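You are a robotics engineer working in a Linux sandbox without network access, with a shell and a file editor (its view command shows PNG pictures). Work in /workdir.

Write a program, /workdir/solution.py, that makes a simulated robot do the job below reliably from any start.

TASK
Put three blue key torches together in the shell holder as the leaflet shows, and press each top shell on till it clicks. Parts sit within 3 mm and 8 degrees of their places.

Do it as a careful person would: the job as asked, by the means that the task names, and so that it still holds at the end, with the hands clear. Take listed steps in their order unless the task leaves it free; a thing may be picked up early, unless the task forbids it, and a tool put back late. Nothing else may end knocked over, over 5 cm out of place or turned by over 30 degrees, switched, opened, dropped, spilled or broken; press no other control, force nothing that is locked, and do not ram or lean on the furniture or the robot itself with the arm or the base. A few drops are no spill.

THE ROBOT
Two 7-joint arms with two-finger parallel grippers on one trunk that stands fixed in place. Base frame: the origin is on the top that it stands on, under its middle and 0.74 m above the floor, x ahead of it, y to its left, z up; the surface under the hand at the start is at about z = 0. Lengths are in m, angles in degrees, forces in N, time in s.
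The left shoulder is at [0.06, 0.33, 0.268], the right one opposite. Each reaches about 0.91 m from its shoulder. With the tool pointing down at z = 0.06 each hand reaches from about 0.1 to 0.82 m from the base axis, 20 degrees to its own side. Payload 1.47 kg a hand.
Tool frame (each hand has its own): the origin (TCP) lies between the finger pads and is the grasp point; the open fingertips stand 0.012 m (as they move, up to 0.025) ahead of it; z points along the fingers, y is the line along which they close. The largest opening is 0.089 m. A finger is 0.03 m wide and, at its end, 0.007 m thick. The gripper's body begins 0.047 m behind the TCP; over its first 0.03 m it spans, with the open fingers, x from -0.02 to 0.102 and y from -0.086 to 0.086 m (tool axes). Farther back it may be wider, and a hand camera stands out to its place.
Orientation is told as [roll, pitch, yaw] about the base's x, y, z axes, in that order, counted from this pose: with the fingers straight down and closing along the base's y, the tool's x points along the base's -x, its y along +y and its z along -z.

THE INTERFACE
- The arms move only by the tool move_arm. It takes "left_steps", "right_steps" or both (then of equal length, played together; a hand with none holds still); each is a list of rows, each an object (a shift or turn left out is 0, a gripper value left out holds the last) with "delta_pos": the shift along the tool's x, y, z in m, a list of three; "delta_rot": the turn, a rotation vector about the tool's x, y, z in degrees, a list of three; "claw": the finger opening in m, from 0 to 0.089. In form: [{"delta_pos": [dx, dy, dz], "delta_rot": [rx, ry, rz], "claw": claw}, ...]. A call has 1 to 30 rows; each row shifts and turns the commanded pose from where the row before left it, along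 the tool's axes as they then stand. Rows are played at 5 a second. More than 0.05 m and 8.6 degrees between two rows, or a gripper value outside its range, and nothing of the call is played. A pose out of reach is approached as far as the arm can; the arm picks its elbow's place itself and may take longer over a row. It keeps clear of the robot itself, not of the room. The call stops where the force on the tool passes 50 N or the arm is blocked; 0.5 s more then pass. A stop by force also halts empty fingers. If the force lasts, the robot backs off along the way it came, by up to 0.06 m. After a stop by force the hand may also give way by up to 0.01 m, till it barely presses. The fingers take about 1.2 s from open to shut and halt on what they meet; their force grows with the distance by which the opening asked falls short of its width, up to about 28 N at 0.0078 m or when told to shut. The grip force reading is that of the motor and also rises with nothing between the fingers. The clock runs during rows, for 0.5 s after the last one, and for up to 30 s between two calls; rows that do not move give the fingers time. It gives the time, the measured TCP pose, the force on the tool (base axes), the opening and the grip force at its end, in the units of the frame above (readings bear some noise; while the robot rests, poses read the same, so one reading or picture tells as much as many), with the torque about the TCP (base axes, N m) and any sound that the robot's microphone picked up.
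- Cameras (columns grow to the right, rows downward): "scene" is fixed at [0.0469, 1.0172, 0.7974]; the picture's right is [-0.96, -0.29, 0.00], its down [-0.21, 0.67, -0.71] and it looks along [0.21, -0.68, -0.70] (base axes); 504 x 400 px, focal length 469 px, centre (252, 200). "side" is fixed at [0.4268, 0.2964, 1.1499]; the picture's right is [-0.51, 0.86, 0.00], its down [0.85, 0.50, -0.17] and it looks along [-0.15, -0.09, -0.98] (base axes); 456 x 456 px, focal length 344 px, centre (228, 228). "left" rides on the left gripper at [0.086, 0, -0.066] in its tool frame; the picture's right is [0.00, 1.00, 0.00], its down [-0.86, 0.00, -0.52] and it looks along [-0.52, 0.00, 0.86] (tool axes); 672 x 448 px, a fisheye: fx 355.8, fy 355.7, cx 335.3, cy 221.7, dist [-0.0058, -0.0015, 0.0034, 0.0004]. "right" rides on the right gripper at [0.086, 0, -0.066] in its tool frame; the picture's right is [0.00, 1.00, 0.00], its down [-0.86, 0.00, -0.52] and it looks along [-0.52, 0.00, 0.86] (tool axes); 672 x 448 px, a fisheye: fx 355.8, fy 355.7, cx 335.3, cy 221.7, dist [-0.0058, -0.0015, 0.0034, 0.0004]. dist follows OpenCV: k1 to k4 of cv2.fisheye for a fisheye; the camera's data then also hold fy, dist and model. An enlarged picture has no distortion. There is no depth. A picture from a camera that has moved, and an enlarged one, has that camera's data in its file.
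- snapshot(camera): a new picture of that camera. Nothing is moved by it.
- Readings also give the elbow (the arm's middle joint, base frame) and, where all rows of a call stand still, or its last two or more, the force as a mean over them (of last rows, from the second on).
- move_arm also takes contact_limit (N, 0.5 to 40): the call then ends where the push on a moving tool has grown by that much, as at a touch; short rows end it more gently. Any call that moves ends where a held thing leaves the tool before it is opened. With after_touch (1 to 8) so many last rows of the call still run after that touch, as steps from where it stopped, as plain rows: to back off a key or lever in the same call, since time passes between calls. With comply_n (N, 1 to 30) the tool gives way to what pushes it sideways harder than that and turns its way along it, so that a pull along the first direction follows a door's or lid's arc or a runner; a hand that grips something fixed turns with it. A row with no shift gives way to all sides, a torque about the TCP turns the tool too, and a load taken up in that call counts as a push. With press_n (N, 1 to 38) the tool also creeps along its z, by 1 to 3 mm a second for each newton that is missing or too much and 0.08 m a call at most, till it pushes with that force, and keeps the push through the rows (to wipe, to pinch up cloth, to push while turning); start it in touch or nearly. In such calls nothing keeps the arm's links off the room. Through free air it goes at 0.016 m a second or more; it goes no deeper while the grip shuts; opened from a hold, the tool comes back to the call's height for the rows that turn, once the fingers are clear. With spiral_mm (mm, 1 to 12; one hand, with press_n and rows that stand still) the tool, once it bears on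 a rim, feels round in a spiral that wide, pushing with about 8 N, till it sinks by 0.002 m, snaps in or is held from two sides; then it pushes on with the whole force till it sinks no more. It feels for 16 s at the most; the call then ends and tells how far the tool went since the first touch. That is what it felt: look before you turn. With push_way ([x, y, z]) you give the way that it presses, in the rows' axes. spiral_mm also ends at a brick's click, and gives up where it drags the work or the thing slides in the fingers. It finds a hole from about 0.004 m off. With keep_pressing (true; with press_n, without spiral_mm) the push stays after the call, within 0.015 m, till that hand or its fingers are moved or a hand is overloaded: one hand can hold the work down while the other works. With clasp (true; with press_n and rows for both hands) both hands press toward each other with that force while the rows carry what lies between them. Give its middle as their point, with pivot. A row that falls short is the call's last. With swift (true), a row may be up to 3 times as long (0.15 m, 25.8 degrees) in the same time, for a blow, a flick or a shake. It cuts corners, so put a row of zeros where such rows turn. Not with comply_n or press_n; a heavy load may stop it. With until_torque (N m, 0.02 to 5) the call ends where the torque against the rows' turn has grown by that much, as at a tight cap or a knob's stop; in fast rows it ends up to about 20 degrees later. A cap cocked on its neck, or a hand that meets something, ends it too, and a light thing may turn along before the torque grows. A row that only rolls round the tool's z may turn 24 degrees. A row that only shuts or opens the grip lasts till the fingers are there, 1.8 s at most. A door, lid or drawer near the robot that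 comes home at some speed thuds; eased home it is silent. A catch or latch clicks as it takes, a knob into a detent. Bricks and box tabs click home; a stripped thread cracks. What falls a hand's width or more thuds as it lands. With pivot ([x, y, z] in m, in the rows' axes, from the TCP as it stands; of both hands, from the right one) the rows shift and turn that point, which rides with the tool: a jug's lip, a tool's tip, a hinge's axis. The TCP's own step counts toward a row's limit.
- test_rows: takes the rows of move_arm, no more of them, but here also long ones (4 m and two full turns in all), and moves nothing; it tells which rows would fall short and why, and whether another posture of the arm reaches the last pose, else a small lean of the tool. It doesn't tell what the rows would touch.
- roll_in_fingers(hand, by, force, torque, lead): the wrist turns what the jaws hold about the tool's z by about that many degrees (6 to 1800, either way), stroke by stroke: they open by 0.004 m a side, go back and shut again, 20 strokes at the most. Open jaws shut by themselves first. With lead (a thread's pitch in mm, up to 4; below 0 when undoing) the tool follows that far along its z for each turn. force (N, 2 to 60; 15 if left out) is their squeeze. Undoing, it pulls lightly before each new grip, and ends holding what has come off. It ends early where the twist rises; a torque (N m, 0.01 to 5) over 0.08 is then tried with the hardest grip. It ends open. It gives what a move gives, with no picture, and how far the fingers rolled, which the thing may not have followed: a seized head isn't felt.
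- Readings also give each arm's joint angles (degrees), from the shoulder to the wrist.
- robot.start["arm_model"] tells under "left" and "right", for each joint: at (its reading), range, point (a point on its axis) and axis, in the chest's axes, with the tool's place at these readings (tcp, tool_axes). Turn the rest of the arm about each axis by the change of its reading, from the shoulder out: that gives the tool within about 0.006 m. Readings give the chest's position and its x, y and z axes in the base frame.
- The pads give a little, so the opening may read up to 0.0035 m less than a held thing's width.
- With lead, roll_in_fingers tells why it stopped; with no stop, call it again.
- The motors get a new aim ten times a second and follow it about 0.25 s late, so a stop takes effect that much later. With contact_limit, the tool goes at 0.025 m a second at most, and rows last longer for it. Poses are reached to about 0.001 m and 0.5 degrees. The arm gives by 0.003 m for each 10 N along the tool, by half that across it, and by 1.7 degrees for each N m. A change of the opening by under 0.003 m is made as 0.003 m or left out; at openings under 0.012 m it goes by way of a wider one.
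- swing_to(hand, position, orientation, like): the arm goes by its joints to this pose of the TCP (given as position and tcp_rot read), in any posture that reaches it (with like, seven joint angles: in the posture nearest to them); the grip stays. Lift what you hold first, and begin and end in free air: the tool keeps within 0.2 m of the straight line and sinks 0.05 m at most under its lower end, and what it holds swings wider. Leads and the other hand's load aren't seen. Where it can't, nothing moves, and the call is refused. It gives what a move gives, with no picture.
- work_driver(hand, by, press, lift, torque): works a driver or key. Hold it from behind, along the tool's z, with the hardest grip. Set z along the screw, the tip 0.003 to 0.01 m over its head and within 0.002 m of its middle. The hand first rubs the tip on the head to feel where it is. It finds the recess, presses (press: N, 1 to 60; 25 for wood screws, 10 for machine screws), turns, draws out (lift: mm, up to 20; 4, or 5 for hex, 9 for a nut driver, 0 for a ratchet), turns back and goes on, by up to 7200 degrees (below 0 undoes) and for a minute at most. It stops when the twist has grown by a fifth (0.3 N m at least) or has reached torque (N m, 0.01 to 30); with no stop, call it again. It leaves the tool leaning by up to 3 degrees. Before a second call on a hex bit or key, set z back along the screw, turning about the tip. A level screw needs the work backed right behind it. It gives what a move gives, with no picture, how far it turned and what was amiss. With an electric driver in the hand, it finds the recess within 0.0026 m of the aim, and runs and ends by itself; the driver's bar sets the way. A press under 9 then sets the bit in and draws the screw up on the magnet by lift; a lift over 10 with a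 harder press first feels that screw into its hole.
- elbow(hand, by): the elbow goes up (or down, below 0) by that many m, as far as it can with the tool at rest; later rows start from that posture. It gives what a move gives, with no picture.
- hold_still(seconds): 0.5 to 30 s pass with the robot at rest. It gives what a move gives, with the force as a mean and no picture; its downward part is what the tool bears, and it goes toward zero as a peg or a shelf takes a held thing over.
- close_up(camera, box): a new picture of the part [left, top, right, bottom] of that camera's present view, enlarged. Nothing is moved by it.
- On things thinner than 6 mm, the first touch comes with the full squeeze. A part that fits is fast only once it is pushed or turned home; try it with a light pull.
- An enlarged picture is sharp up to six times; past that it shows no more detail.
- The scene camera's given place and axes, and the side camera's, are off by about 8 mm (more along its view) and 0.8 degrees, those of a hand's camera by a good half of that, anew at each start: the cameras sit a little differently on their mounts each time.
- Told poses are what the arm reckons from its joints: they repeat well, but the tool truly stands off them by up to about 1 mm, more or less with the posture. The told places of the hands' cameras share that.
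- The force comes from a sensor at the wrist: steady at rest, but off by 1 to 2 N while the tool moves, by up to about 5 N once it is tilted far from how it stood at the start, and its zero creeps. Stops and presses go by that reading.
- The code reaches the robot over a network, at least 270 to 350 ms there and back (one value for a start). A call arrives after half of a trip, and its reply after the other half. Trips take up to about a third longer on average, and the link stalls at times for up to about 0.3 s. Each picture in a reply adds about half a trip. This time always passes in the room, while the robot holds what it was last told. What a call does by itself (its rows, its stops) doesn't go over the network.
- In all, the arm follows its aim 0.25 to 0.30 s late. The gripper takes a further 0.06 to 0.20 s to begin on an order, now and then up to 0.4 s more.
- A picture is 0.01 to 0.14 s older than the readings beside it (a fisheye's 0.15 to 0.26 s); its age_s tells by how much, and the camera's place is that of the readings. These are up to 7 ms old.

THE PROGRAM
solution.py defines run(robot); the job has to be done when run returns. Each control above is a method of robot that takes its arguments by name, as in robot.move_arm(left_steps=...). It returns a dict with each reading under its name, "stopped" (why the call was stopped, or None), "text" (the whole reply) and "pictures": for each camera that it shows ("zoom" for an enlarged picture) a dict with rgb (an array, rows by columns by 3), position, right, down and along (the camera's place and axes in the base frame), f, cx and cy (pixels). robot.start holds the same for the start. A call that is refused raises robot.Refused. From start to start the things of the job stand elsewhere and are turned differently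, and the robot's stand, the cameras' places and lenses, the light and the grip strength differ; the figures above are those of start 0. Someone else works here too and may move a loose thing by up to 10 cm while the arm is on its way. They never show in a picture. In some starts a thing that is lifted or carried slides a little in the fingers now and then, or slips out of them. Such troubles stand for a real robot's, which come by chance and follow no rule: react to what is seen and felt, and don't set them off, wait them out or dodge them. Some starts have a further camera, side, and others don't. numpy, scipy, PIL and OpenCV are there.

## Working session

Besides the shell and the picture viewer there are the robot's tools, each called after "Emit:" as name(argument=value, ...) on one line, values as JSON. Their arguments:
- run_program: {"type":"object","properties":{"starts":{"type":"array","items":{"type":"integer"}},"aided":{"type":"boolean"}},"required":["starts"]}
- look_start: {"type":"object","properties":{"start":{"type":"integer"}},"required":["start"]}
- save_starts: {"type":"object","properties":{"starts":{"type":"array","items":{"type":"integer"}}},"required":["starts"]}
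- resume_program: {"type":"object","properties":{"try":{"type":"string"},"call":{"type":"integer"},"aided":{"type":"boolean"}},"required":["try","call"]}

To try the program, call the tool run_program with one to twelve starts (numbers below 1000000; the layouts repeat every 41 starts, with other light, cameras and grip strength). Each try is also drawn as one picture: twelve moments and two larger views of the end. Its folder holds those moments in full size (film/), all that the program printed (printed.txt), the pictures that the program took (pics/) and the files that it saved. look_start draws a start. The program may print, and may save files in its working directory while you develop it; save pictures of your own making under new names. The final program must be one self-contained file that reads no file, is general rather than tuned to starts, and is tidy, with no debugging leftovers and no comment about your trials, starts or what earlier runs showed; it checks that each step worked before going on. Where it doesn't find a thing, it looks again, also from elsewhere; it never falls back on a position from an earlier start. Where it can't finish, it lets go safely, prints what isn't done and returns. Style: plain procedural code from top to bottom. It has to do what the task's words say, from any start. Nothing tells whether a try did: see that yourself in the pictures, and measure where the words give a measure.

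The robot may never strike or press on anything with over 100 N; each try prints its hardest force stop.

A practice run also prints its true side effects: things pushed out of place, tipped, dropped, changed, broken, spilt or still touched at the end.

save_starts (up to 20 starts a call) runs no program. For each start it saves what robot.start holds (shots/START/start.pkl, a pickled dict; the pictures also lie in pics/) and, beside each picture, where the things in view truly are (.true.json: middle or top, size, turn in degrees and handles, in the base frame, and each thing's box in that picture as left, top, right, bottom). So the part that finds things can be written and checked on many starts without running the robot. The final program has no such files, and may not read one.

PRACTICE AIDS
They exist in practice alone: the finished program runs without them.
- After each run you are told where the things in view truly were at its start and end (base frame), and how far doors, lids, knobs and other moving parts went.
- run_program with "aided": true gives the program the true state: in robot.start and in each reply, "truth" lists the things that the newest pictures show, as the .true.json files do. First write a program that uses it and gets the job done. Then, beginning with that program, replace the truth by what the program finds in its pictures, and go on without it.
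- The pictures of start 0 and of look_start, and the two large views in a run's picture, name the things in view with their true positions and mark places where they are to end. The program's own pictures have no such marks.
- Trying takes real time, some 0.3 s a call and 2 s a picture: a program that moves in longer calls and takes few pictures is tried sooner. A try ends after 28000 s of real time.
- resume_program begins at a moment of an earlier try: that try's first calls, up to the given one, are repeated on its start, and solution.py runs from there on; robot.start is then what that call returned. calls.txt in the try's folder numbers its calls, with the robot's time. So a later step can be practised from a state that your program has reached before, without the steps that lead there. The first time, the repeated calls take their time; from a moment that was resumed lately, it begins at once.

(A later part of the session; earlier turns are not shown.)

```bash
cd /workdir; cat src/80_main.py src/50_find.py
```

```text
# ------------------------------------------------------------------ the job


def loose_parts(world, kind):
    return [thing for thing in world['things'] if thing['kind'] == kind and 'nest' not in thing]


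def next_move(world, loose, nests):
    """The one of these parts that is easiest to bring to one of these nests, the way and the nest; or None.

    Where no grip serves at both ends, the way has a stop on the table.
    """
    kind = loose[0]['kind']
    seats = {nest: nest_pose(world, nest) @ KINDS[kind]['seat'] for nest in nests}
    moves = []
    for thing in loose:
        ways = [(direct_way(world, thing, seat), nest) for nest, seat in seats.items()]
        ways = [(way, nest) for way, nest in ways if way]
        for way, nest in ways:
            # The farthest nest comes first, so that nothing is carried over finished work.
            farther = norm((seats[nest] - thing['pose'])[:2, 3]) - norm((world['holder'] - thing['pose'])[:2, 3])
            moves.append((way['price'] + len(ways) + 3 * thing.get('tries', 0) - farther / 80, thing, way, nest))
    for _, thing, way, nest in sorted(moves, key=lambda move: move[0]):
        if allowed(world, thing, way):
            return thing, way, nest
    relays = [(thing, way) for thing in loose for way in ways_to_take(world, thing, other_grips(kind, thing['pose'], True))[:60]]
    relays.sort(key=lambda relay: relay[1]['price'] + 3 * relay[0].get('tries', 0))
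    for thing, way in islice((relay for relay in relays if allowed(world, *relay)), 16):
        for nest in nests:
            if stop_for(world, thing, way, [seats[nest]]) is not None:
                return thing, way, nest
    return None


def nests_lacking(world, kind):
    """The nests that hold all the parts before this kind, and not this one."""
    before = list(KINDS)[:list(KINDS).index(kind)]
    held = [parts_in(world, nest) for nest in range(3)]
    return [nest for nest in range(3) if kind not in held[nest] and all(other in held[nest] for other in before)]


def advance(world, kind):
    """Bring one part of this kind nearer to its seat. Returns whether there was anything to try."""
    if not loose_parts(world, kind):
        seek(world, world['arms'][0], kind, world['holder'][:3, 3], np.inf)
    loose = loose_parts(world, kind)
    on_holder = [thing for thing in loose if floor_under(world, points_of(thing).mean(0)) == PLATE and thing.get('tries', 0) < 4]
    choices = (next_move(world, group, nests_lacking(world, kind)) for group in (on_holder, loose) if group)
    choice = next(filter(None, choices), None)
    if choice is None:
        trace('NO WAY', kind)
        return False
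    thing, way, nest = choice
    trace(kind, 'to', nest, way['arm']['hand'], 'price', way['price'], 'relay' * ('release' in way))
    if kind == 'top shell' and 'release' not in way and not inspect(world, way['arm'], nest):
        return True
    thing['tries'] = thing.get('tries', 0) + 1
    if take(world, thing, way):
        if 'release' in way:
            lay_down(world, thing, way, nest_pose(world, nest) @ KINDS[kind]['seat'])
            thing['tries'] -= 1
        else:
            put_in(world, thing, way, nest)
    if 'nest' in thing and kind == 'top shell':
        press_shut(world, way['arm'], nest)
    elif 'nest' in thing:
        inspect(world, way['arm'], nest)
    save_world(world)
    return True


def forget(world, kind):
    """Forget the loose parts of this kind and the grips that failed, so that they are seen and tried afresh."""
    world['things'] = [thing for thing in world['things'] if thing['kind'] != kind or 'nest' in thing]
    for arm in world['arms']:
        arm['failed'] = []


def assemble(world):
    """Put in the parts, kind after kind, going back to any that has left its seat."""
    moves_left = dict.fromkeys(KINDS, 36)
    while True:
        kind = next((kind for kind in KINDS if moves_left[kind] > 0 and nests_lacking(world, kind)), None)
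        if kind is None:
            return
        moves_left[kind] -= 1
        if not advance(world, kind):
            moves_left[kind] -= 8
            forget(world, kind)
            survey(world, True)


def finish(world):
    """Put down what a hand still holds, check the torches, tell what isn't done, and take the hands clear."""
    for arm in world['arms']:
        if len(arm['load']):
            lower(arm, at_height(arm['pose'], 0), (-1,), 3)
            let_go(dict(arm=arm, span=0))
    for nest in range(3):
        lacking = [kind for kind in KINDS if kind not in parts_in(world, nest)]
        if lacking:
            print('Not done: torch %d lacks its %s.' % (nest + 1, ', '.join(lacking)))
        elif not true_up(world, nest):
            print('Not done: the ring of torch %d is out of line.' % (nest + 1))
    for arm in world['arms']:
        park(world, arm)


def run(robot):
    world = dict(arms=[new_arm(robot, hand) for hand in ('left', 'right')], things=[], trays=[],
                 holder=None, leaflet=None, wall=None)
    try:
        if take_stock(world):
            assemble(world)
        else:
            print('Not done: the holder was not found.')
    except robot.Refused as refusal:
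        print('Stopped, as the robot refused a call:', refusal)
    finish(world)


# ------------------------------------------------------------------ finding things

TABLE_MIDDLE = np.array([340.0, 100.0, 6.0])
ON_MAT = (5, 5, 0.7, 1, 1, 10)
PERCHED = (5, 5, 2, 5, 5, 10)
FREE = (8, 8, 8, 2, 2, 3)
ANYHOW = (5, 5, 5, 15, 15, 15)
AREAS = {'blue': (900, 7000), 'pink': (25, 500), 'pale': (90, 2500), 'tray': (9000, 24000)}
# Where the hand stands to look over the table: the wrist's radius, its bearing outward and the tool's pitch.
STATIONS = [(215, -10, 20), (235, 45, 15), (215, -55, 20), (340, 35, 35), (340, -40, 35), (240, 100, 12)]


def colours(top):
    """Masks of the mat, the holder's plate and the parts' colours, told by their tint against the mat's."""
    logs = np.log(top['image'] + 8)
    red, blue, light = logs[..., 0] - logs[..., 1], logs[..., 2] - logs[..., 1], logs[..., 1]
    green = top['shown'] & (red < -0.25) & (blue < 0.03)
    if green.any():
        red, blue, light = (values - np.median(values[green]) for values in (red, blue, light))
    lit = top['shown'] & (light > -0.75)
    masks = dict(mat=lit & (np.abs(red) < 0.17) & (np.abs(blue) < 0.06), pink=lit & (red > 0.4) & (blue > 0.12),
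                 blue=lit & (blue - 0.25 * red > 0.05) & (red < 0.42), board=top['shown'] & (red < 0.24) & (blue < -0.04),
                 plate=(np.abs(red - 0.25) < 0.12) & (np.abs(blue - 0.13) < 0.045) & (light < 0.27))
    masks['pale'] = masks['tray'] = lit & (red > 0.24) & ~masks['blue'] & ~masks['pink']
    return masks


def stray_mask(top, colour):
    """Where this colour shows on the mat or on the holder."""
    masks = colours(top)
    return (masks[colour] | masks['board'] & (colour == 'pale')) & ~masks['plate']


def tint(top, mask, kind, pose):
    """The share of a part at this pose that falls on the mask."""
    spots = pixels(top, apply(inverse(top['pose']) @ pose, KINDS[kind]['model']['cloud']))
    return lookup(ndimage.binary_dilation(mask, iterations=2).astype(np.float32), spots[None]).mean()


def cover(top, points, grow):
    """The mask of what these points enclose in the picture, grown by some pixels."""
    mask = np.zeros(top['shown'].shape, np.uint8)
    spots = np.rint(pixels(top, apply(inverse(top['pose']), points))).astype(np.int32)
    cv2.fillConvexPoly(mask, cv2.convexHull(spots), 1)
    return cv2.dilate(mask, np.ones((2 * grow + 1,) * 2, np.uint8)) > 0


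def points_of(thing):
    return apply(thing['pose'], KINDS[thing['kind']]['model']['points'])


def parts_in(world, nest):
    return {thing['kind']: thing for thing in world['things'] if thing.get('nest') == nest}


def neighbours(world, thing):
    return [other for other in world['things'] if other is not thing and norm((other['pose'] - thing['pose'])[:3, 3]) < 70]


def nest_pose(world, nest):
    return world['holder'] @ shift(0, (nest - 1) * NEST_PITCH)


def floor_under(world, point):
    """The height of the holder's plate, the tray's board or the mat, whichever lies under this point."""
    for pose, body, height in [(world['holder'], HOLDER_BODY, PLATE)] + [(tray, TRAY, BOARD) for tray in world['trays']]:
        place = apply(inverse(pose), point)[:2]
        if (body[:, :2].min(0) < place).all() and (place < body[:, :2].max(0)).all():
            return height
    return 0.0


def patches(top, mask, colour, least, most):
    """The patches of a mask whose areas lie between these bounds."""
    labels, _ = ndimage.label(ndimage.binary_closing(mask, iterations=2))
    found = [top['ground'][region][labels[region] == k + 1] for k, region in enumerate(ndimage.find_objects(labels))]
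    return [dict(colour=colour, middle=patch.mean(0), points=patch, top=top) for patch in found
            if least < len(patch) * 1.25 ** 2 < most and np.ptp(patch, axis=0).max() < 2.2 * np.sqrt(most)]


def blobs(world, view, colour, strays):
    """Patches of a colour that nothing known accounts for. Strays are looked for on the holder and on other parts too."""
    top = overhead(view, np.r_[view['pose'][:2, 3], 8.0], 440, 1.25)
    things = [thing for thing in world['things'] if thing['kind'] != 'swivel ring' or world['trays']]
    known = [apply(world['leaflet'], leaflet())]
    known += [wire(circle(radii[0] + 6.5) + place, np.tile([0, 200], 12))[0] for place, _, radii in POSTS]
    trays = [apply(tray, TRAY) for tray in world['trays']]
    everything = known + trays + [apply(world['holder'], HOLDER_BODY)] + [points_of(thing) for thing in things]
    free = ~np.any([cover(top, points, 3) for points in everything], 0)
    least, most = AREAS[colour]
    if not strays:
        return patches(top, colours(top)[colour] & free, colour, least, most)
    known += [points_of(thing) for thing in things if KINDS[thing['kind']]['colours'][-1] == colour
              or (colour == 'pale' and thing['kind'] == 'top shell')]
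    if colour == 'pale':
        known += trays + [apply(nest_pose(world, nest), BLOCK) for nest in range(3)]
    mask = stray_mask(top, colour) & ~np.any([cover(top, points, 3) for points in known], 0)
    solid = ndimage.binary_opening(mask, iterations=1 if colour == 'pink' else 3)
    return patches(top, solid | mask & free, colour, 120 if colour == 'pale' else least / 2, most)


def grounded(kind, pose):
    """This pose of a part, shifted so that it touches the table with its middle over the origin."""
    model = KINDS[kind]['model']
    return shift(*-apply(pose, middle_of(model))[:2], -apply(pose, model['points'])[:, 2].min()) @ pose


def lying(kind, down):
    """The pose of a part that lies at the origin with this direction of its own pointing down."""
    axis = np.cross(down, [0, 0, -1]) + [1e-9, 0, 0]
    return grounded(kind, turn(*axis / norm(axis) * np.degrees(np.arctan2(norm(axis), -down[2]))))


def overlap(a, b):
    """Whether two finds take up the same room."""
    hulls = [cv2.convexHull(points_of(thing)[:, :2].astype(np.float32)) for thing in (a, b)]
    share = cv2.intersectConvexConvex(*hulls)[0] / min(cv2.contourArea(hull) for hull in hulls)
    return share > (0.15 if a['kind'] == b['kind'] else 0.5)


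def identify(world, arm, blob, strays):
    """Enlarge a patch and add the parts that it turns out to be. Strays are kinds that may lie on any side."""
    view = close_view(arm, np.vstack([blob['points'] - [0, 0, 8], blob['points'] + [0, 0, 12]]), 12)
    extent = norm(blob['points'] - blob['middle']).max()
    on_tray, floor, results = blob['colour'] == 'tray', floor_under(world, blob['middle']), []
    for kind, part in KINDS.items():
        if blob['colour'] == part['colours'][0] or (blob['colour'] in part['colours'] and kind in strays):
            reach = 8 + abs(extent - size_of(part['model'])) * 0.8
            for down in part['downs'][:None if kind in strays else 1]:
                guess = shift(*blob['middle'][:2], floor) @ (shift(z=ON_TRAY) if on_tray else lying(kind, down))
                fits = locate(part['model'], view, guess, reach, 180, ON_MAT, 8 if on_tray else 3)
                results += [(found, kind, pose) for pose, found in fits]
    trace('identify', blob['colour'], blob['middle'][:2], [(k[:4], round(f, 2)) for f, k, p in results])
    for found, kind, pose in sorted(results, key=lambda result: (result[1] == 'top shell') - result[0]):
        thing = dict(kind=kind, pose=pose)
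        if (found > (0.55 if strays else 0.42) and share_in_sight(view, points_of(thing)) > 0.85
                and not any(overlap(thing, other) for other in world['things'])
                and (not strays or tint(blob['top'], stray_mask(blob['top'], KINDS[kind]['colours'][-1]), kind, pose) > 0.7)):
            world['things'].append(thing)
            trace('  found', kind, six_of(pose), yaw_of(pose), round(found, 2))
            if on_tray and count_of(world, kind) == 3:
                world['trays'] = [ring['pose'] @ shift(z=-ON_TRAY) for ring in world['things'] if ring['kind'] == kind]
            if not on_tray or world['trays']:
                return


def count_of(world, kind):
    return sum(thing['kind'] == kind for thing in world['things'])


def missing(world):
    return [kind for kind in KINDS if count_of(world, kind) < 3]


def study(world, arm, strays):
    """Find the parts under the hand's camera. Returns the patches of missing parts' colours that stay unexplained."""
    view = wide_view(arm)
    camera = view['pose'][:3, 3]
    tried = []
    while True:
        wanted = {KINDS[kind]['colours'][-1 if world['trays'] else 0] for kind in missing(world)}
        near = [blob for colour in sorted(wanted) for blob in blobs(world, view, colour, strays)
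                if norm((blob['middle'] - camera)[:2]) < 0.8 * camera[2]
                and abs(blob['middle'][1] - world['holder'][1, 3]) < WORK_AREA]
        fresh = [blob for blob in near if all(norm(blob['middle'] - middle) > 6 for middle in tried)]
        if not fresh:
            return near
        blob = min(fresh, key=lambda b: norm(b['middle'] - camera))
        tried.append(blob['middle'])
        identify(world, arm, blob, missing(world) if strays else [])


def survey(world, strays):
    """Look over the table from one place after another, till all parts are known."""
    for offset, arm, (radius, bearing, pitch) in product((0, 1), world['arms'], STATIONS):
        goal = unpolar(arm, radius + 60 * offset, (bearing + 20 * offset) * arm['side'], HIGH, 180 + 50 * offset, 0, pitch)
        if missing(world) and goal[1, 3] > -480:
            travel(world, arm, goal, WIDEST)
            study(world, arm, strays)


def slants(kind):
    """Directions all round a part, leaving out those that its shape makes alike."""
    k = np.arange(40) + 0.5
    up, angle = 1 - k / 20, 2.39996 * k
    around = np.c_[np.sqrt(1 - up ** 2) * np.cos(angle), np.sqrt(1 - up ** 2) * np.sin(angle), up]
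    chosen = [np.divide(down, norm(down)) for down in KINDS[kind]['downs']]
    twins = np.array(KINDS[kind]['twins'])[:, :3, :3]
    for down in around[np.argsort(up)]:
        if (twins @ down @ np.transpose(chosen)).max() < np.cos(np.radians(20)):
            chosen.append(down)
    return chosen


def confirm(model, above, aside, pose):
    """Fit a part in the view from above and then in the one from aside, which tells its height."""
    pose, found = refine(model, [above], pose, ANYHOW)
    ray = apply(pose, middle_of(model)) - above['pose'][:3, 3]
    seen, found_too = best_fit(model, [aside], [shift(*ray * rise / ray[2]) @ pose for rise in (0, 4, -4, 8, -8)], PERCHED)
    sight = apply(seen, middle_of(model)) - aside['pose'][:3, 3]
    share = np.linalg.lstsq(np.c_[ray, -sight], (aside['pose'] - above['pose'])[:3, 3], rcond=None)[0][0]
    trace('   confirm', six_of(pose), found, found_too, 'rise', ray[2] * (share - 1), 'turned', gap_between(pose, seen)[1])
    return shift(*ray * (share - 1)) @ pose, (found + found_too) / 2 - max(gap_between(pose, seen)[1] - 5, 0) / 50


def hunt(world, arm, kind, place, reach, twist):
    """Search by shape round this place for a part that may lie on anything, at any slant."""
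    model, views = KINDS[kind]['model'], []
    middle, half = np.r_[place[:2], 18.0], reach + size_of(model)
    for pitch in (0, 31):
        travel(world, arm, lookout(world, arm, middle, 150 + half, twist, pitch), WIDEST)
        views.append(close_view(arm, wire(circle(half + 10), 0)[0] + middle))
    aside, above = views
    top = overhead(wide_view(arm), middle, 250, 1.25)
    mask = stray_mask(top, KINDS[kind]['colours'][-1])
    hub = OTHER_GRIPS[kind][0][0]
    known = [apply(thing['pose'], hub) for thing in world['things'] if thing['kind'] == kind]
    for downs in (KINDS[kind]['downs'], slants(kind)):
        rough = [refine(model, [above], pose, ANYHOW, (2, 1, 0.5, 0.3), None, 250) for down, height in product(downs, (4, 20))
                 for pose in search(model, above, shift(*middle[:2], height) @ lying(kind, down), reach, 180, 2 + reach // 15)]
        poses = []
        for pose, _ in sorted(rough, key=lambda result: -result[1]):
            if (len(poses) < 5 and all(norm((other - apply(pose, hub))[:2]) > 6 for other in known)
                    and all(sum(gap_between(other, pose)) > 5 for other in poses) and tint(top, mask, kind, pose) > 0.6):
                poses.append(pose)
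        fits = [confirm(model, above, aside, pose) for pose in poses]
        fits = [(pose, found) for pose, found in fits if -5 < apply(pose, model['points'])[:, 2].min() < 36]
        pose, found = max(fits, key=lambda result: result[1], default=(None, 0))
        trace('hunt', kind, middle, reach, [round(f, 2) for _, f in fits], pose is not None and six_of(pose))
        if found > (0.44 if kind == 'swivel ring' else 0.5):
            world['things'].append(dict(kind=kind, pose=pose, perched=True))
            return


def seek(world, arm, kind, place, radius):
    """Look for a missing part round this place from several sides, and then all over the table.

    On a torch or on the tray, its colour may not tell it.
    """
    known = count_of(world, kind)
    hides = [nest_pose(world, nest) @ shift(-10) for nest in range(3) if parts_in(world, nest)]
    hides = [pose[:3, 3] for pose in hides + [tray @ shift(23) for tray in world['trays']]]
    hides = sorted((hide for hide in hides if norm(hide - place) < radius), key=lambda hide: norm(hide - place))
    for twist in (180, 100, 260):
        travel(world, arm, lookout(world, arm, place, 280, twist, 31), WIDEST)
        odd = [blob for blob in study(world, arm, True) if blob['colour'] == KINDS[kind]['colours'][-1]]
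        odd = [(blob['middle'], 20) for blob in sorted(odd, key=lambda blob: -len(blob['points']))[:2]]
        for middle, reach in odd + [(hide, 45) for hide in hides] * (twist == 100):
            if count_of(world, kind) == known:
                hunt(world, arm, kind, middle, reach, twist)
        if count_of(world, kind) > known:
            return
    survey(world, True)


def find_again(world, arm, thing):
    world['things'] = [other for other in world['things'] if other is not thing]
    seek(world, arm, thing['kind'], thing['pose'][:3, 3] * [1, 1, 0], 160)


def find_holder(views):
    """The holder's pose and the share of its edges found, in the view that shows it best."""
    results = [(None, 0.0)]
    for view in views:
        top = overhead(view, np.r_[view['pose'][:2, 3], PLATE], 440, 2.5)
        labels, count = ndimage.label(ndimage.binary_fill_holes(colours(top)['blue']))
        for k in np.flatnonzero(np.bincount(labels.ravel())[1:] * 2.5 ** 2 > 14000):
            middle = top['ground'][labels == k + 1].mean(0)
            results += locate(HOLDER, view, shift(*middle), 70, 180, FREE, 2)
    return max(results, key=lambda result: result[1])


def find_backdrop(world, views):
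    """The wall stands just behind the mat, and the leaflet where no view shows the mat, with mat before it and beside it."""
    tops = [overhead(view, TABLE_MIDDLE, 720, 3.0) for view in views]
    mat = np.any([colours(top)['mat'] for top in tops], 0)
    signs = np.where(mat, -1, np.any([top['shown'] for top in tops], 0)).astype(np.float32)
    offsets = np.stack(np.meshgrid(np.arange(-90, 91) * 3.0, np.arange(90, -91, -1) * 3.0, [0]), -1)[:, :, 0]
    results = []
    for yaw in np.arange(-24, 25, 1.5):
        x, y, _ = np.moveaxis(apply(turn(z=-yaw), offsets), -1, 0)
        inside = (x > 0) & (x < 60) & (np.abs(y) < 212)
        around = (x > -30) & (x < 60) & (np.abs(y) < 242) & ~inside
        scores = cv2.filter2D(signs, -1, (inside / inside.sum() - around / around.sum()).astype(np.float32))
        x, y, _ = tops[0]['ground'].reshape(-1, 3)[scores.argmax()]
        results.append((scores.max(), shift(x, y) @ turn(z=yaw)))
    world['leaflet'] = max(results, key=lambda result: result[0])[1]
    world['wall'] = tops[0]['ground'][0, mat.sum(0) > 40, 0].max(initial=world['leaflet'][0, 3] + 180) + 18


def settle_camera(world, arm, sights):
    """Place the camera on the hand, and the holder on the table, so that they agree with all sights.

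    A sight is the tool's pose (None for the pads), points of a model, and where the camera saw them.
    """
    def misses(values):
        eye, plate = arm['eye'] @ pose_from(values[:6]), world['holder'] @ pose_from(values[6:])
        errors = [values / [80, 80, 80, 10, 10, 10, 200, 200, 200, 5, 5, 50], [(plate[2, 3] - PLATE) / 3]]
        for tool, points, seen in sights:
            if tool is None:
                errors.append(3 * (apply(inverse(eye), points) - seen).mean(0))
            else:
                now = apply(inverse(tool @ eye) @ plate, points)
                errors.append((now / norm(now)[:, None] - seen / norm(seen)[:, None]).ravel() * 200 / len(seen) ** 0.5)
        return np.concatenate(errors)

    result = least_squares(misses, np.zeros(12))
    trace('calibrated', arm['hand'], result.x, np.sqrt(2 * result.cost / max(len(sights), 1)))
    arm['eye'] = arm['eye'] @ pose_from(result.x[:6])
    world['holder'] = world['holder'] @ pose_from(result.x[6:])


def calibrate(world, arm):
    """Find how the camera truly sits on the hand, from views of the holder from several sides and of the pads."""
    sights, points = [], HOLDER['points'][::8]
    for twist, pitch, nest in ((180, 31, 0), (250, 0, 1), (290, 31, -1), (180, 0, -1), (110, 0, 1), (70, 31, 0)):
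        target = apply(world['holder'], [0, nest * NEST_PITCH, 0])
        travel(world, arm, lookout(world, arm, target, 200, twist, pitch), WIDEST)
        view = close_view(arm, apply(world['holder'], HOLDER['points']), 15)
        pose, found = locate(HOLDER, view, world['holder'], 30, 4, FREE, 1)[0]
        trace('sight', arm['hand'], twist, six_of(pose), round(found, 2))
        if found > 0.5:
            sights.append((arm['pose'], points, apply(inverse(view['pose']) @ pose, points)))
    settle_camera(world, arm, sights)
    set_fingers(arm, 45)
    points = np.vstack([apply(finger_pose(arm['gap'], yaw), finger()['points']) for yaw in (0, 180)])
    view = close_view(arm, apply(arm['pose'], points))
    views = [dict(view, screens=view['screens'][:0], yaw=yaw) for yaw in (0, 180)]
    values, found = fit(finger(), views, lambda v, one: inverse(arm['eye']) @ shift(*v[:3])
                        @ finger_pose(arm['gap'] + v[3], one['yaw']), np.zeros(4), [2, 2, 2, 0.5], (1, 0.5, 0.25, 0.15))
    trace('pads', values, found)
    if found > 0.35:
        sights.append((None, points, apply(inverse(arm['eye']), points + values[:3])))
        settle_camera(world, arm, sights)
    return len(sights) >= 5


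def first_views(world):
    """Views over the table, as many as it takes to find the holder; none if it isn't found."""
    views = []
    for offset, arm in product((0, 1), world['arms']):
        for radius, bearing in ((205, -50), (205, -10), (255, 30)):
            travel(world, arm, unpolar(arm, radius + 60 * offset, (bearing + 20 * offset) * arm['side'], HIGH, 180, 0, 31))
            views.append(wide_view(arm))
        world['holder'], found = find_holder(views[-3:])
        trace('holder', found)
        if found > 0.45:
            return views
    return []


def take_stock(world):
    """Find the holder, the leaflet and the parts. Returns whether the work can begin."""
    for arm in world['arms']:
        move(arm, [at_height(arm['pose'], HIGH + 10)], claw=WIDEST)
    views = first_views(world)
    if not views:
        return False
    find_backdrop(world, views)
    for arm in world['arms'][::-1]:
        if not calibrate(world, arm):
            calibrate(world, arm)
    for view in views:
        view['pose'] = view['tool'] @ view['arm']['eye']
    find_backdrop(world, views)
    trace('holder', six_of(world['holder']), 'leaflet', six_of(world['leaflet']), 'wall', world['wall'])
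    survey(world, False)
    save_world(world)
    return True
```

```bash
cd /workdir; sed -n 48,72p src/70_handle.py; cat src/30_motion.py src/40_look.py; cat tools/vis.py; cat dev/log.py; cat tools/build.sh; ls runs/086*
```

```text
    thing['pose'] = pose
    return off


def take(world, thing, way):
    """Look at the part again, grip it and lift it. Returns whether the hand holds it."""
    arm, tool = way['arm'], thing['pose'] @ way['pose']
    if not travel(world, arm, clear_above(arm, tool, way['gap']), min(way['gap'] + 20, WIDEST)):
        arm['failed'] += [tool, tool]
        return False
    off = look_again(world, arm, thing)
    if off is None:
        arm['failed'].append(tool)
        find_again(world, arm, thing)
    if off is None or off > 5:
        return False
    tool = thing['pose'] @ way['pose']
    move(arm, [drawn_back(tool, 30)], claw=way['gap'])
    left = lower(arm, tool, (14, 5), 4)
    floor, underside = floor_under(world, points_of(thing).mean(0)), points_of(thing)[:, 2].min()
    if lowest(tool, way['width']) < floor + 3.5 and underside < floor + 2.5 and left < 6.5:
        # So near to what the part lies on, the height is felt.
        left = lower(arm, tool, (-9,), 2)
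        left = left + lowest(tool, arm['gap']) - underside if left > -8 else 0
        move(arm, [raised(tool, left)])


# ------------------------------------------------------------------ moving an arm

DOWN = np.diag([-1.0, 1.0, -1.0, 1.0])
WRIST = (0, 0, -247)
WIDEST = 88.9
FELL_SHORT = 'fell short'


def hand_pose(x, y, z, yaw, pitch=0.0):
    return shift(x, y, z) @ turn(z=yaw) @ turn(y=pitch) @ DOWN


def note(arm, reply):
    """Keep the readings of a reply, and return why its call was stopped."""
    hand = arm['hand']
    angles = Rotation.from_euler('xyz', reply[hand + '_tcp_rot'], degrees=True).as_rotvec(degrees=True)
    arm['pose'] = shift(*np.multiply(reply[hand + '_position'], 1000)) @ turn(*angles) @ DOWN
    arm['gap'] = 1000 * reply[hand + '_finger_gap']
    arm['force'] = np.array(reply.get(hand + '_mean force', reply[hand + '_contact_force']))
    arm['joints'] = reply[hand + '_joint angles']
    arm['text'] = reply.get('text', '')
    return reply.get('stopped')


def polar(arm, pose):
    """A tool pose as the wrist's radius and bearing from the shoulder, the height, the twist and two angles of lean.

    The twist runs from 0 to 360, and the wrist can't pass from one end to the other.
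    """
    x, y, _ = apply(pose, WRIST) - arm['shoulder']
    bearing = np.degrees(np.arctan2(y, x))
    axis = np.cross([0, 0, -1], pose[:3, 2])
    lean = axis * np.degrees(np.arctan2(norm(axis), -pose[2, 2])) / (norm(axis) + 1e-12)
    yaw = yaw_of(turn(*-lean) @ pose @ DOWN)
    return np.r_[np.hypot(x, y), bearing, pose[2, 3], (yaw - bearing) % 360, apply(turn(z=-yaw), lean)[:2]]


def unpolar(arm, radius, bearing, height, twist, roll=0.0, pitch=0.0):
    attitude = turn(z=twist) @ turn(roll, pitch) @ DOWN
    x, y, _ = apply(attitude, WRIST)
    return shift(*arm['shoulder'][:2]) @ turn(z=bearing) @ shift(radius - x, -y, height) @ attitude


def path(arm, goals, step=40.0, start=None):
    """Poses round the shoulder through the goals, near enough to each other to be rows."""
    a = polar(arm, arm['pose'] if start is None else start)
    if start is None:
        a[3] += 360 * np.trunc((180 + arm['side'] * arm['joints'][6] - a[3]) / 270)
    poses = []
    for goal in goals:
        b = polar(arm, goal)
        d = b - a
        length = 10 * norm(np.diff([unpolar(arm, *(a + d * k / 10))[:3, 3] for k in range(11)], axis=0)).max()
        count = int(max(length / step, (abs(d[1] + d[3]) + norm(d[4:])) / 7.6) + 0.999) or 1
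        poses += [unpolar(arm, *(a + d * (k + 1) / count)) for k in range(count)]
        a = b
    return poses


def rows_through(start, poses):
    steps = [six_of(inverse(a) @ b) for a, b in zip([start] + poses, poses)]
    return [{'delta_pos': (s[:3] / 1000).tolist(), 'delta_rot': s[3:].tolist()} for s in steps]


def play(arm, rows, **options):
    stopped = note(arm, arm['robot'].move_arm(**{arm['hand'] + '_steps': rows}, **options))
    if stopped:
        arm['aim'] = arm['pose']
    return stopped


def move(arm, goals, step=40.0, claw=None, **options):
    """Go through the goals, and return what stopped the hand, if anything.

    Of a small miss at the end, the next move makes up half, as the rest is scatter.
    """
    while goals:
        poses = path(arm, goals, step)
        poses, goals = poses[:30], poses[30:]
        rows = rows_through(arm['aim'], poses)
        if claw is not None:
            rows[0]['claw'] = claw / 1000
        stopped = play(arm, rows, **options)
        miss = six_of(inverse(poses[-1]) @ arm['pose'])
        if not stopped and ('out of reach' in arm['text'] and norm(miss) > 2 or norm(miss) > 8):
            stopped = FELL_SHORT
        arm['aim'] = arm['pose'] if stopped or np.abs(miss).max() > 1.5 else poses[-1] @ pose_from(miss / 2)
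        if stopped:
            return stopped
    return None


def set_fingers(arm, claw):
    return play(arm, [{'claw': claw / 1000}, {}])


def raised(pose, by):
    return shift(z=by) @ pose


def at_height(pose, height):
    return raised(pose, height - pose[2, 3])


def tip_ahead(gap):
    """How far the fingertips stand ahead of the TCP at this opening."""
    return np.sqrt(55 ** 2 - (gap / 2 - 9) ** 2) - 29.8


# ------------------------------------------------------------------ taking pictures


def camera_pose(picture):
    pose = shift(*np.multiply(picture['position'], 1000))
    axes = np.stack([picture['right'], picture['down'], picture['along']], 1)
    pose[:3, :3] = Rotation.from_matrix(axes).as_matrix()
    return pose


def lens_of(picture):
    lens = dict(f=picture['f'], centre=np.array([picture['cx'], picture['cy']]) - 0.5,
                size=np.array(np.shape(picture['rgb'])[1::-1]))
    if picture.get('model') == 'fisheye':
        lens['dist'] = np.array(picture['dist'])
    return lens


def finger_pose(gap, yaw):
    return turn(z=yaw) @ shift(0, gap / 2, tip_ahead(gap))


def finger_screens(gap):
    """Triangles, in the tool's frame, that hide what the fingers hide."""
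    sections = [(0.6, 16.3, 7.6), (-8, 16.3, 9), (-45, 16.5, 17), (-75, 24, 45)]
    points, faces, _ = loft([wire(rectangle(-x, x, -0.3, y), z)[0] for z, x, y in sections], caps=True)
    return np.vstack([apply(finger_pose(gap, yaw), points)[faces] for yaw in (0, 180)])


def outlook(arm, tool):
    """Where the camera is, and what the fingers hide, with the tool at this pose."""
    return dict(arm=arm, tool=tool, pose=tool @ arm['eye'],
                screens=apply(inverse(arm['eye']), finger_screens(arm['gap'])))


def screened(view, things):
    """The same view, knowing what these things hide."""
    models = [(inverse(view['pose']) @ thing['pose'], KINDS[thing['kind']]['model']) for thing in things]
    return dict(view, screens=np.vstack([view['screens']] + [apply(p, m['points'])[m['faces']] for p, m in models]))


def view_from(arm, picture):
    image = cv2.GaussianBlur(np.asarray(picture['rgb'], np.float32), (0, 0), 0.6 if 'dist' in picture else 1.0)
    noise = np.median(norm(image[::3, 2::3] - image[::3, :-2:3])) / 2
    return dict(outlook(arm, arm['pose']), **lens_of(picture), image=image, faint=1.0 + 2 * noise)


def wide_view(arm):
    return view_from(arm, arm['robot'].snapshot(camera=arm['hand'])['pictures'][arm['hand']])


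def close_view(arm, points, margin=4.0):
    """An enlarged picture that holds these points of the base frame."""
    seen = apply(inverse(arm['pose'] @ arm['eye']), points)
    spots = pixels(arm['lens'], seen)
    room = margin * arm['lens']['f'] / norm(seen).min()
    middle = np.clip((spots.min(0) + spots.max(0)) / 2, 20, arm['lens']['size'] - 20)
    half = max(np.ptp(spots, axis=0).max() / 2 + room, 30)
    box = np.r_[np.maximum(middle - half, 0), np.minimum(middle + half, arm['lens']['size'])]
    reply = arm['robot'].close_up(camera=arm['hand'], box=[int(edge) for edge in box])
    return view_from(arm, reply['pictures']['zoom'])


def new_arm(robot, hand):
    side = 1 if hand == 'left' else -1
    arm = dict(robot=robot, hand=hand, side=side, parked=False, load=np.zeros((0, 3)), failed=[],
               shoulder=np.array([60.0, 330.0 * side, 268.0]))
    note(arm, robot.start)
    picture = robot.snapshot(camera=hand)['pictures'][hand]
    arm['eye'] = inverse(arm['pose']) @ camera_pose(picture)
    arm['lens'] = lens_of(picture)
    arm['aim'] = arm['pose']
    return arm
import sys,glob,pickle
sys.path.insert(0,'/workdir/tools')
from montage import montage
for f in sorted(glob.glob('/workdir/src/[0-8]*.py')): exec(compile(open(f).read(),f,'exec'))
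def load(run): return pickle.load(open(glob.glob(f'/workdir/runs/{run}*/shots.pkl')[0],'rb'))
def oldview(s):
    he=np.load(f"/workdir/tools/he0_{s['hand']}.npy")[:6]
    A=np.stack([s['right'],s['down'],s['along']],1); U,_,V=np.linalg.svd(A); T=np.eye(4); T[:3,:3]=U@V; T[:3,3]=np.array(s['position'])*1000
    img=cv2.GaussianBlur(s['rgb'].astype(np.float32),(0,0),1.0)
    return dict(f=s['f'],centre=np.array([s['cx'],s['cy']])-0.5,told=T,pose=T@pose_from(he),image=img,rgb=s['rgb'],faint=2.5,screens=np.zeros((0,3,3)))
def draw(view,items,scale=1.0,crop=True,flip=True):
    im=cv2.resize(np.ascontiguousarray(view['rgb'][:,:,::-1]),None,fx=scale,fy=scale,interpolation=cv2.INTER_CUBIC); allp=[]
    for k,(model,T) in enumerate(items):
        pts,n=edge_samples(model,T,view,2000)
        uv=(pixels(view,apply(T,pts))+0.5)*scale-0.5; allp.append(uv)
        for u in uv: cv2.circle(im,(int(u[0]*16),int(u[1]*16)),10,[(0,0,255),(0,255,255),(255,0,255)][k%3],-1,cv2.LINE_AA,4)
    allp=np.vstack(allp)
    if crop and len(allp):
        lo=np.maximum(allp.min(0)-15,0).astype(int); hi=(allp.max(0)+15).astype(int); im=im[lo[1]:hi[1],lo[0]:hi[0]]
    return np.ascontiguousarray(im[::-1,::-1]) if flip else im
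def tile(ims,cols,w,h=None,labels=None,out='/workdir/v/m.png'):
    h=h or w; o=[]
    for im in ims:
        k=min(w/im.shape[1],h/im.shape[0]); r=cv2.resize(im,(max(1,int(im.shape[1]*k)),max(1,int(im.shape[0]*k))),interpolation=cv2.INTER_AREA if k<1 else cv2.INTER_CUBIC)
        z=np.zeros((h,w,3),np.uint8); z[:r.shape[0],:r.shape[1]]=r; o.append(z)
    cv2.imwrite(out,montage(o,cols,(w,h),labels))
def shapefit(build,p0,psig,views,T0,spreads=(1.2,0.7,0.4,-1,0.3,0.2,0.15,0.12),count=2500,vsig=(0.5,0.5,0.4,0.1,0.1,0.15),gsig=(2,2,.3,.3,.3,2)):
    """fit shape parameters together with one common and one per-view pose"""
    p0=np.array(p0,float); p=p0.copy(); g=np.zeros(6); x=np.zeros((len(views),6)); nv=len(views)
    free=False
    for spread in spreads:
        if spread<0: free=True; continue
        m=build(p); dm=[build(p+d)['points'] for d in 0.01*np.eye(len(p))]
        J=[];PL=[];SU=[]
        for i,v in enumerate(views):
            pl=lambda g,xi: inverse(v['pose'])@T0@pose_from(g)@pose_from(xi)
            T=pl(g,x[i]); pts,n=edge_samples(m,T,v,count)
            a,b=m['points'][m['edges'][:,0]],m['points'][m['edges'][:,1]]; ab=b-a
            ks=[];ts=[]
            for q in pts:
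                t=np.clip(((q-a)*ab).sum(1)/((ab*ab).sum(1)+1e-12),0,1); k=norm(a+ab*t[:,None]-q).argmin(); ks.append(k); ts.append(t[k])
            ks=np.array(ks); ts=np.array(ts)[:,None]; at=lambda P:P[m['edges'][ks,0]]*(1-ts)+P[m['edges'][ks,1]]*ts
            seen=apply(T,pts); grain=np.median(seen[:,2])/v['f']; sp=pixels(v,seen)
            off=lambda T,P:((pixels(v,apply(T,P))-sp)*n).sum(1)*grain
            places,sure=edge_offers(v,sp,n,int(2.5*spread/grain)+2)
            j=np.zeros((len(pts),len(p)+6+6*nv))
            for k in range(len(p)): j[:,k]=off(T,at(dm[k]))/0.01
            for k,d in enumerate(0.01*np.eye(6)): j[:,len(p)+k]=off(pl(g+d,x[i]),pts)/0.01; j[:,len(p)+6+6*i+k]=off(pl(g,x[i]+d),pts)/0.01
            J.append(j);PL.append(places*grain);SU.append(sure)
        J=np.vstack(J);PL=np.vstack(PL);SU=np.vstack(SU)
        z0=np.r_[p-p0,g,x.ravel()]; z=z0.copy(); lee=np.r_[(psig if free else 1e-4)*np.ones(len(p)),gsig,np.tile(vsig,nv)]
        for width in np.geomspace(spread,max(0.45*spread,0.08),10):
            mi=PL-(J@(z-z0))[:,None]; vo=SU*np.exp(-.5*(mi/width)**2); found=vo.max(1).mean(); vo/=vo.sum(1,keepdims=True)+0.25
            tr=0.3/(0.03+0.5*width)**2
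            z+=np.linalg.solve(tr*(J.T*vo.sum(1))@J+np.diag(1/lee**2),tr*J.T@(vo*mi).sum(1)-z/lee**2)
        p=p0+z[:len(p)]; g=z[len(p):len(p)+6]; x=z[len(p)+6:].reshape(nv,6)
    print('found',round(found,3),'g',np.round(g,2)); print(np.round(x,2))
    return p,[inverse(v['pose'])@T0@pose_from(g)@pose_from(x[i]) for i,v in enumerate(views)]
np.set_printoptions(suppress=True,linewidth=160)
def rect(view,T,F,ext,res=0.04,grid=2):
    """picture of the plane z=0 of frame F (in the model's frame); T is the model in the camera's frame"""
    us=np.arange(ext[0],ext[1],res); vs=np.arange(ext[3],ext[2],-res); U,W=np.meshgrid(us,vs)
    uv=pixels(view,apply(T@F,np.stack([U,W,0*U],-1))).astype(np.float32)
    im=cv2.remap(np.ascontiguousarray(view['rgb'][:,:,::-1]),uv,None,cv2.INTER_CUBIC); o=im.copy()
    for u in range(int(np.ceil(ext[0]/grid))*grid,int(ext[1])+1,grid):
        x=int(round((u-ext[0])/res)); cv2.line(o,(x,0),(x,len(vs)),(0,255,255),1); cv2.putText(im,str(u),(x+2,12),0,0.45,(0,0,255),1,cv2.LINE_AA)
    for v in range(int(np.ceil(ext[2]/grid))*grid,int(ext[3])+1,grid):
        y=int(round((ext[3]-v)/res)); cv2.line(o,(0,y),(len(us),y),(0,255,255),1); cv2.putText(im,str(v),(2,y-2),0,0.45,(0,0,255),1,cv2.LINE_AA)
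    return cv2.addWeighted(im,0.8,o,0.2,0)
import json,os,re
def picview(f,gap=88.9):
    p=json.load(open(f[:-4]+'.json')); p['rgb']=cv2.imread(f)[:,:,::-1]
    M=shift(86.3,0,-65.9)@turn(-24.4,-24.4,87.6)
    v=view_from(dict(pose=camera_pose(p)@inverse(M),eye=M,gap=gap),p); v['rgb']=p['rgb']; return v
def runpics(run,start,pat='*'): return sorted(glob.glob(f'/workdir/runs/{run}_start{start}/pics/{pat}.png'))
def truth(n):
    d={}
    for f in glob.glob(f'/workdir/shots/{n}/pics/*.true.json'):
        j=json.load(open(f))
        for t in (j if isinstance(j,list) else j.get('things',j)): d[(t['name'],tuple(t['centre']))]=t
    return list(d.values())
def trace(*a): print(*a)
np.set_printoptions(precision=2)
def runview(run,start,k,eye=None):
    d=f'/workdir/runs/{run}_start{start}'; m=pickle.load(open(d+'/meta.pkl','rb'))[k]
    fs=[f for f in sorted(glob.glob(d+'/pics/*.png'),key=lambda f:int(os.path.basename(f).split('_')[0])) if not os.path.basename(f).startswith('000_')]
    f=fs[k+len(fs)-len(pickle.load(open(d+'/meta.pkl','rb')))]
    p=json.load(open(f[:-4]+'.json')); p['rgb']=cv2.imread(f)[:,:,::-1]; assert abs(p['f']-m['f'])<0.2
    v=view_from(dict(m,eye=m['eye'] if eye is None else eye),p); v['rgb']=p['rgb']; return v
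def runworld(run,start): return pickle.load(open(f'/workdir/runs/{run}_start{start}/world.pkl','rb'))
def save_hunt(*a): pass

import pickle, time, base64
np.set_printoptions(suppress=True, linewidth=200, precision=2)
LOG = open('log.txt', 'w')
SHOTS = []
CALLS = [0]
BEGUN = []
LIMIT = [3600]
TRUTH = [None]
def trace(*a):
    LOG.write(' '.join(str(round(float(x), 2)) if isinstance(x, (float, np.floating)) else str(x).replace('np.float64', '') for x in a) + '\n'); LOG.flush()
log = trace
_view_from = view_from
def view_from(arm, picture):
    view = _view_from(arm, picture)
    SHOTS.append(dict(hand=arm['hand'], pose=arm['pose'], eye=arm['eye'], gap=arm['gap'], f=picture['f'], position=np.array(picture['position']), truth=TRUTH[0]))
    pickle.dump(SHOTS, open('meta.pkl', 'wb'))
    LOG.write('[%d] ' % (len(SHOTS) - 1))
    return view
class Counted:
    def __init__(self, robot): self.robot = robot; self.start = robot.start; self.Refused = robot.Refused
    def __getattr__(self, name):
        def call(**k):
            CALLS[0] += 1
            if BEGUN and time.time() - BEGUN[0] > LIMIT[0]: raise TimeoutError
            reply = getattr(self.robot, name)(**k)
            if not BEGUN: BEGUN.append(time.time())
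            if isinstance(reply, dict) and reply.get('truth'): TRUTH[0] = reply['truth']
            return reply
        return call
def save_world(world, name=None):
    strip = lambda a: {k: v for k, v in a.items() if k != 'robot'}
    pickle.dump(dict(world, arms=[strip(a) for a in world['arms']]), open(name or 'world_%d.pkl' % CALLS[0], 'wb'))
    if not name: trace('=== saved at call', CALLS[0], 'cpu', time.process_time())
def resumed(robot):
    CALLS[0] = RESUME_CALL
    world = pickle.loads(base64.b64decode(RESUME_WORLD))
    world.setdefault('wall', world['holder'][0, 3] + 363)
    robot = Counted(robot)
    for arm in world['arms']: arm['robot'] = robot
    return world

_note = note
def note(arm, reply):
    stopped = _note(arm, reply)
    extra = [l[:150] for l in arm['text'].split('\n') if any(w in l for w in ('reach', 'short', 'clear', 'blocked', 'spiral', 'felt', 'sank'))]
    if VERBOSE[0] and (stopped or extra) and not (stopped and 'as much as was asked' in stopped and not extra): trace('      >>', stopped, extra)
    return stopped
VERBOSE = [True]
#!/bin/bash
# build.sh [-r run_dir call] [dev files...]
cd /workdir
R=""
if [ "$1" = "-r" ]; then R="$2"; C="$3"; shift 3; fi
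cat src/[0-8]*.py "$@" > solution.py
if [ -n "$R" ]; then
  F=runs/$R/world_$C.pkl; [ -f $F ] || F=runs/$R/world.pkl
  printf "\nRESUME_CALL = $C\nRESUME_WORLD = '%s'\n" "$(base64 -w0 $F)" >> solution.py
fi
python -m py_compile solution.py && wc -l solution.py
runs/086_start130:
calls.txt
film
film.png
log.txt
meta.pkl
pics
printed.txt
solution.py
world_113.pkl
world_140.pkl
world_161.pkl
world_183.pkl
world_189.pkl
world_210.pkl
world_231.pkl
world_234.pkl
world_255.pkl
world_275.pkl
world_295.pkl
world_310.pkl
world_330.pkl
world_355.pkl
world_379.pkl
world_395.pkl
world_416.pkl
world_436.pkl
world_456.pkl
world_476.pkl
world_493.pkl
world_512.pkl
world_539.pkl
world_556.pkl
world_583.pkl
world_599.pkl
world_606.pkl
world_636.pkl
world_93.pkl

runs/086_start131:
calls.txt
film
film.png
log.txt
meta.pkl
pics
printed.txt
solution.py
world_108.pkl
world_130.pkl
world_152.pkl
world_168.pkl
world_188.pkl
world_208.pkl
world_229.pkl
world_259.pkl
world_280.pkl
world_300.pkl
world_328.pkl
world_349.pkl
world_379.pkl
world_396.pkl
world_417.pkl
world_441.pkl
world_471.pkl
world_490.pkl
world_511.pkl
world_539.pkl
world_570.pkl
world_593.pkl
world_621.pkl

runs/086_start132:
calls.txt
film
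film.png
log.txt
meta.pkl
pics
printed.txt
solution.py
world_1034.pkl
world_1057.pkl
world_1084.pkl
world_1112.pkl
world_114.pkl
world_143.pkl
world_160.pkl
world_181.pkl
world_201.pkl
world_225.pkl
world_245.pkl
world_266.pkl
world_287.pkl
world_312.pkl
world_329.pkl
world_351.pkl
world_376.pkl
world_392.pkl
world_414.pkl
world_425.pkl
world_479.pkl
world_94.pkl

runs/086_start133:
calls.txt
film
film.png
log.txt
meta.pkl
pics
printed.txt
solution.py
world_107.pkl
world_140.pkl
world_156.pkl
world_183.pkl
world_214.pkl
world_234.pkl
world_258.pkl
world_284.pkl
world_304.pkl
world_320.pkl
world_344.pkl
world_365.pkl
world_386.pkl
world_402.pkl
world_423.pkl
world_447.pkl
world_467.pkl
world_491.pkl
world_519.pkl
world_527.pkl
world_549.pkl
world_564.pkl
world_591.pkl
world_611.pkl
world_638.pkl
world_86.pkl

runs/086_start134:
calls.txt
film
film.png
log.txt
meta.pkl
pics
printed.txt
solution.py
world_108.pkl
world_134.pkl
world_149.pkl
world_169.pkl
world_189.pkl
world_214.pkl
world_230.pkl
world_250.pkl
world_270.pkl
world_285.pkl
world_305.pkl
world_324.pkl
world_344.pkl
world_365.pkl
world_387.pkl
world_413.pkl
world_437.pkl
world_460.pkl
world_480.pkl
world_500.pkl
world_532.pkl
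world_560.pkl
world_579.pkl
world_586.pkl
world_613.pkl
world_87.pkl

runs/086_start135:
calls.txt
film
film.png
log.txt
meta.pkl
pics
printed.txt
solution.py
world_102.pkl
world_126.pkl
world_151.pkl
world_174.pkl
world_195.pkl
world_219.pkl
world_243.pkl
world_261.pkl
world_282.pkl
world_302.pkl
world_322.pkl
world_338.pkl
world_367.pkl
world_384.pkl
world_386.pkl
world_407.pkl
world_509.pkl
world_529.pkl
world_560.pkl
world_587.pkl
world_79.pkl

runs/086_start136:
calls.txt
film
film.png
log.txt
meta.pkl
pics
printed.txt
solution.py
world_102.pkl
world_122.pkl
world_148.pkl
world_170.pkl
world_189.pkl
world_210.pkl
world_226.pkl
world_247.pkl
world_267.pkl
world_282.pkl
world_309.pkl
world_325.pkl
world_354.pkl
world_375.pkl
world_399.pkl
world_418.pkl
world_439.pkl
world_441.pkl
world_461.pkl
world_481.pkl
world_501.pkl
world_528.pkl
world_557.pkl
world_573.pkl
world_600.pkl
world_79.pkl
```

```bash
cd /workdir; grep -n "found button\|found refl\|found cell" runs/086_start132/log.txt | head -20; awk '/saved at call 392/{f=1} f{print} /saved at call 479/{exit}' runs/086_start132/log.txt | cut -c1-260 | head -90
```

```text
26:  found cell module [429.17 252.97  -0.73   0.08   0.8  151.99] 151.99 0.89
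28:  found cell module [435.76 360.43  -0.71   0.29   0.14  16.02] 16.02 0.79
30:  found button [436.02 471.45  -0.74   0.62   0.02  17.9 ] 17.9 0.71
34:  found reflector [ 193.11  167.35   11.08  -17.06   -6.65 -135.54] -136.39 0.7
39:  found cell module [313.15 594.2   -1.09   0.27  -0.16  79.18] 79.18 0.87
43:  found button [ 95.68 466.45   0.02   0.84  -0.25  -9.78] -9.78 0.57
45:  found button [ 563.11  461.04   -1.28    0.33   -0.16 -130.33] -130.33 0.64
52:  found reflector [169.97  90.41  10.25  -6.68 -12.27 -54.52] -54.75 0.78
54:  found reflector [ 66.43  35.89  10.15  -4.23 -13.13 -36.56] -36.75 0.79
=== saved at call 392 cpu 125.09
   asked left [219.77  17.19  27.12  73.01  -0.    -0.  ] 11.9 23.9 1.0 every row is in reach
button to 1 left price 1.0 
[85]   look button left [270.22 380.82  -0.07  -0.88  -0.51 -89.76] moved [ 0.13  0.27 -0.07 -0.24 -0.89  0.04] [0.74, 0.74, 0.74, 0.42]
    lower 5 [-0.72  0.26  5.08] [-0.36 -0.19 -0.06] [-0.1 -0.2  0. ] 24.4
    lower -9 [ 0.48 -0.04 -1.82] [-0.26 -0.29 -0.06] [-0.4 -0.5  0.5] 24.0
  gripped -0.26 11.6 [-0.33 -0.33 -0.15] [-0.52  0.16  0.28]
[86]   held [-0.02 -0.35 -0.08 -0.15  0.47 -0.01] 0.76 gap 11.6
  grip off 1.95 -0.02 0.88
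[87]   nest 1 [-1.46  0.03 -0.37  0.16  0.28  0.47] 0.68
    lower 5.5 [0.35 0.14 5.45] [-0.04 -0.09  0.13] [-0.7 -0.2  0. ] 11.6
    lower -3 [ 0.85 -0.76  1.05] [-0.04 -0.09  0.13] [-0.1 -0.1  0.6] 11.6
  left button 1.05 spare 1.95 nudge (0, 0)
  opened 14.0 [-0.24 -0.01  0.58]
[88]   nest 1 [-0.49 -0.68 -0.26  0.05  0.26 -0.25] 0.7
  check bottom shell [-0.49 -0.69 -0.26  0.03  0.26 -0.25] 0.7 
  check cell module [-1.03  0.77 -1.45  0.21  0.09  0.93] 0.76 
  check button [-0.25 -0.62 -0.32 -0.23 -0.28 -2.07] 0.7 
  check reflector [-0.8   0.2  -1.43 -4.04 -0.22  0.58] 0.77 
=== saved at call 414 cpu 132.62
   asked left [617.03  35.29  25.47  54.22  -0.35  58.19] 11.9 25.37 10.34 every row is in reach
button to 2 left price 10.34 relay
[89]   look button left [ 562.66  461.62   -1.47    0.14    0.06 -130.81] moved [-0.15 -0.72 -0.19 -0.22 -0.06 -0.48] [0.79, 0.79, 0.79, 0.3]
    lower 5 [ 0.61 -0.58  4.5 ] [0.21 0.11 0.09] [-0.4  0.  -0.2] 25.2
    lower -9 [ 0.71 -0.08 -0.  ] [0.19 0.11 0.04] [-1.   0.2  0.3] 25.2
      >> stopped in row 2 (left hand): the held thing left the tool; the commanded pose is now the measured one []
  gripped 0.34 4.4 [-0.54 -0.1  -0.04] [-0.39 -0.18 -0.1 ]
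  GRIP FAILED
  opened 25.6 [-0.63 -0.06  0.  ]
=== saved at call 425 cpu 134.8
   asked left [585.05  37.25  25.34  61.89  -0.11  57.92] 13.1 26.55 12.83 every row is in reach
button to 2 left price 12.83 relay
[90]   look button left [ 566.71  464.42   -1.29    1.22   -0.8  -134.91] moved [-4.77  1.23  0.17  0.98  0.49 -4.11] [0.07, 0.08, 0.07, 0.07]
[91] [92] [93] [94] [95] identify pink [359.75 224.35] [('butt', (0.31)), ('butt', (0.3)), ('butt', (0.21)), ('butt', (0.47)), ('butt', (0.47)), ('butt', (0.47)), ('butt', (0.5)), ('butt', (0.5)), ('butt', (0.49)), ('butt', (0.47)), ('butt', (0.44)), ('butt', 
[96] identify pink [361.08 141.77] [('butt', (0.31)), ('butt', (0.3)), ('butt', (0.28)), ('butt', (0.49)), ('butt', (0.34)), ('butt', (0.29)), ('butt', (0.34)), ('butt', (0.29)), ('butt', (0.28)), ('butt', (0.31)), ('butt', (0.31)), ('butt', (0.28))]
[97] [98] [99] [100] [101] [102] [103] [104] [105] [106] identify pink [358.79 214.  ] [('butt', (0.32)), ('butt', (0.31)), ('butt', (0.28)), ('butt', (0.44)), ('butt', (0.44)), ('butt', (0.29)), ('butt', (0.48)), ('butt', (0.48)), ('butt', (0.25)), ('butt', (
[107] [108] [109] [110] [111] [112] [113] [114] === saved at call 479 cpu 144.26
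```

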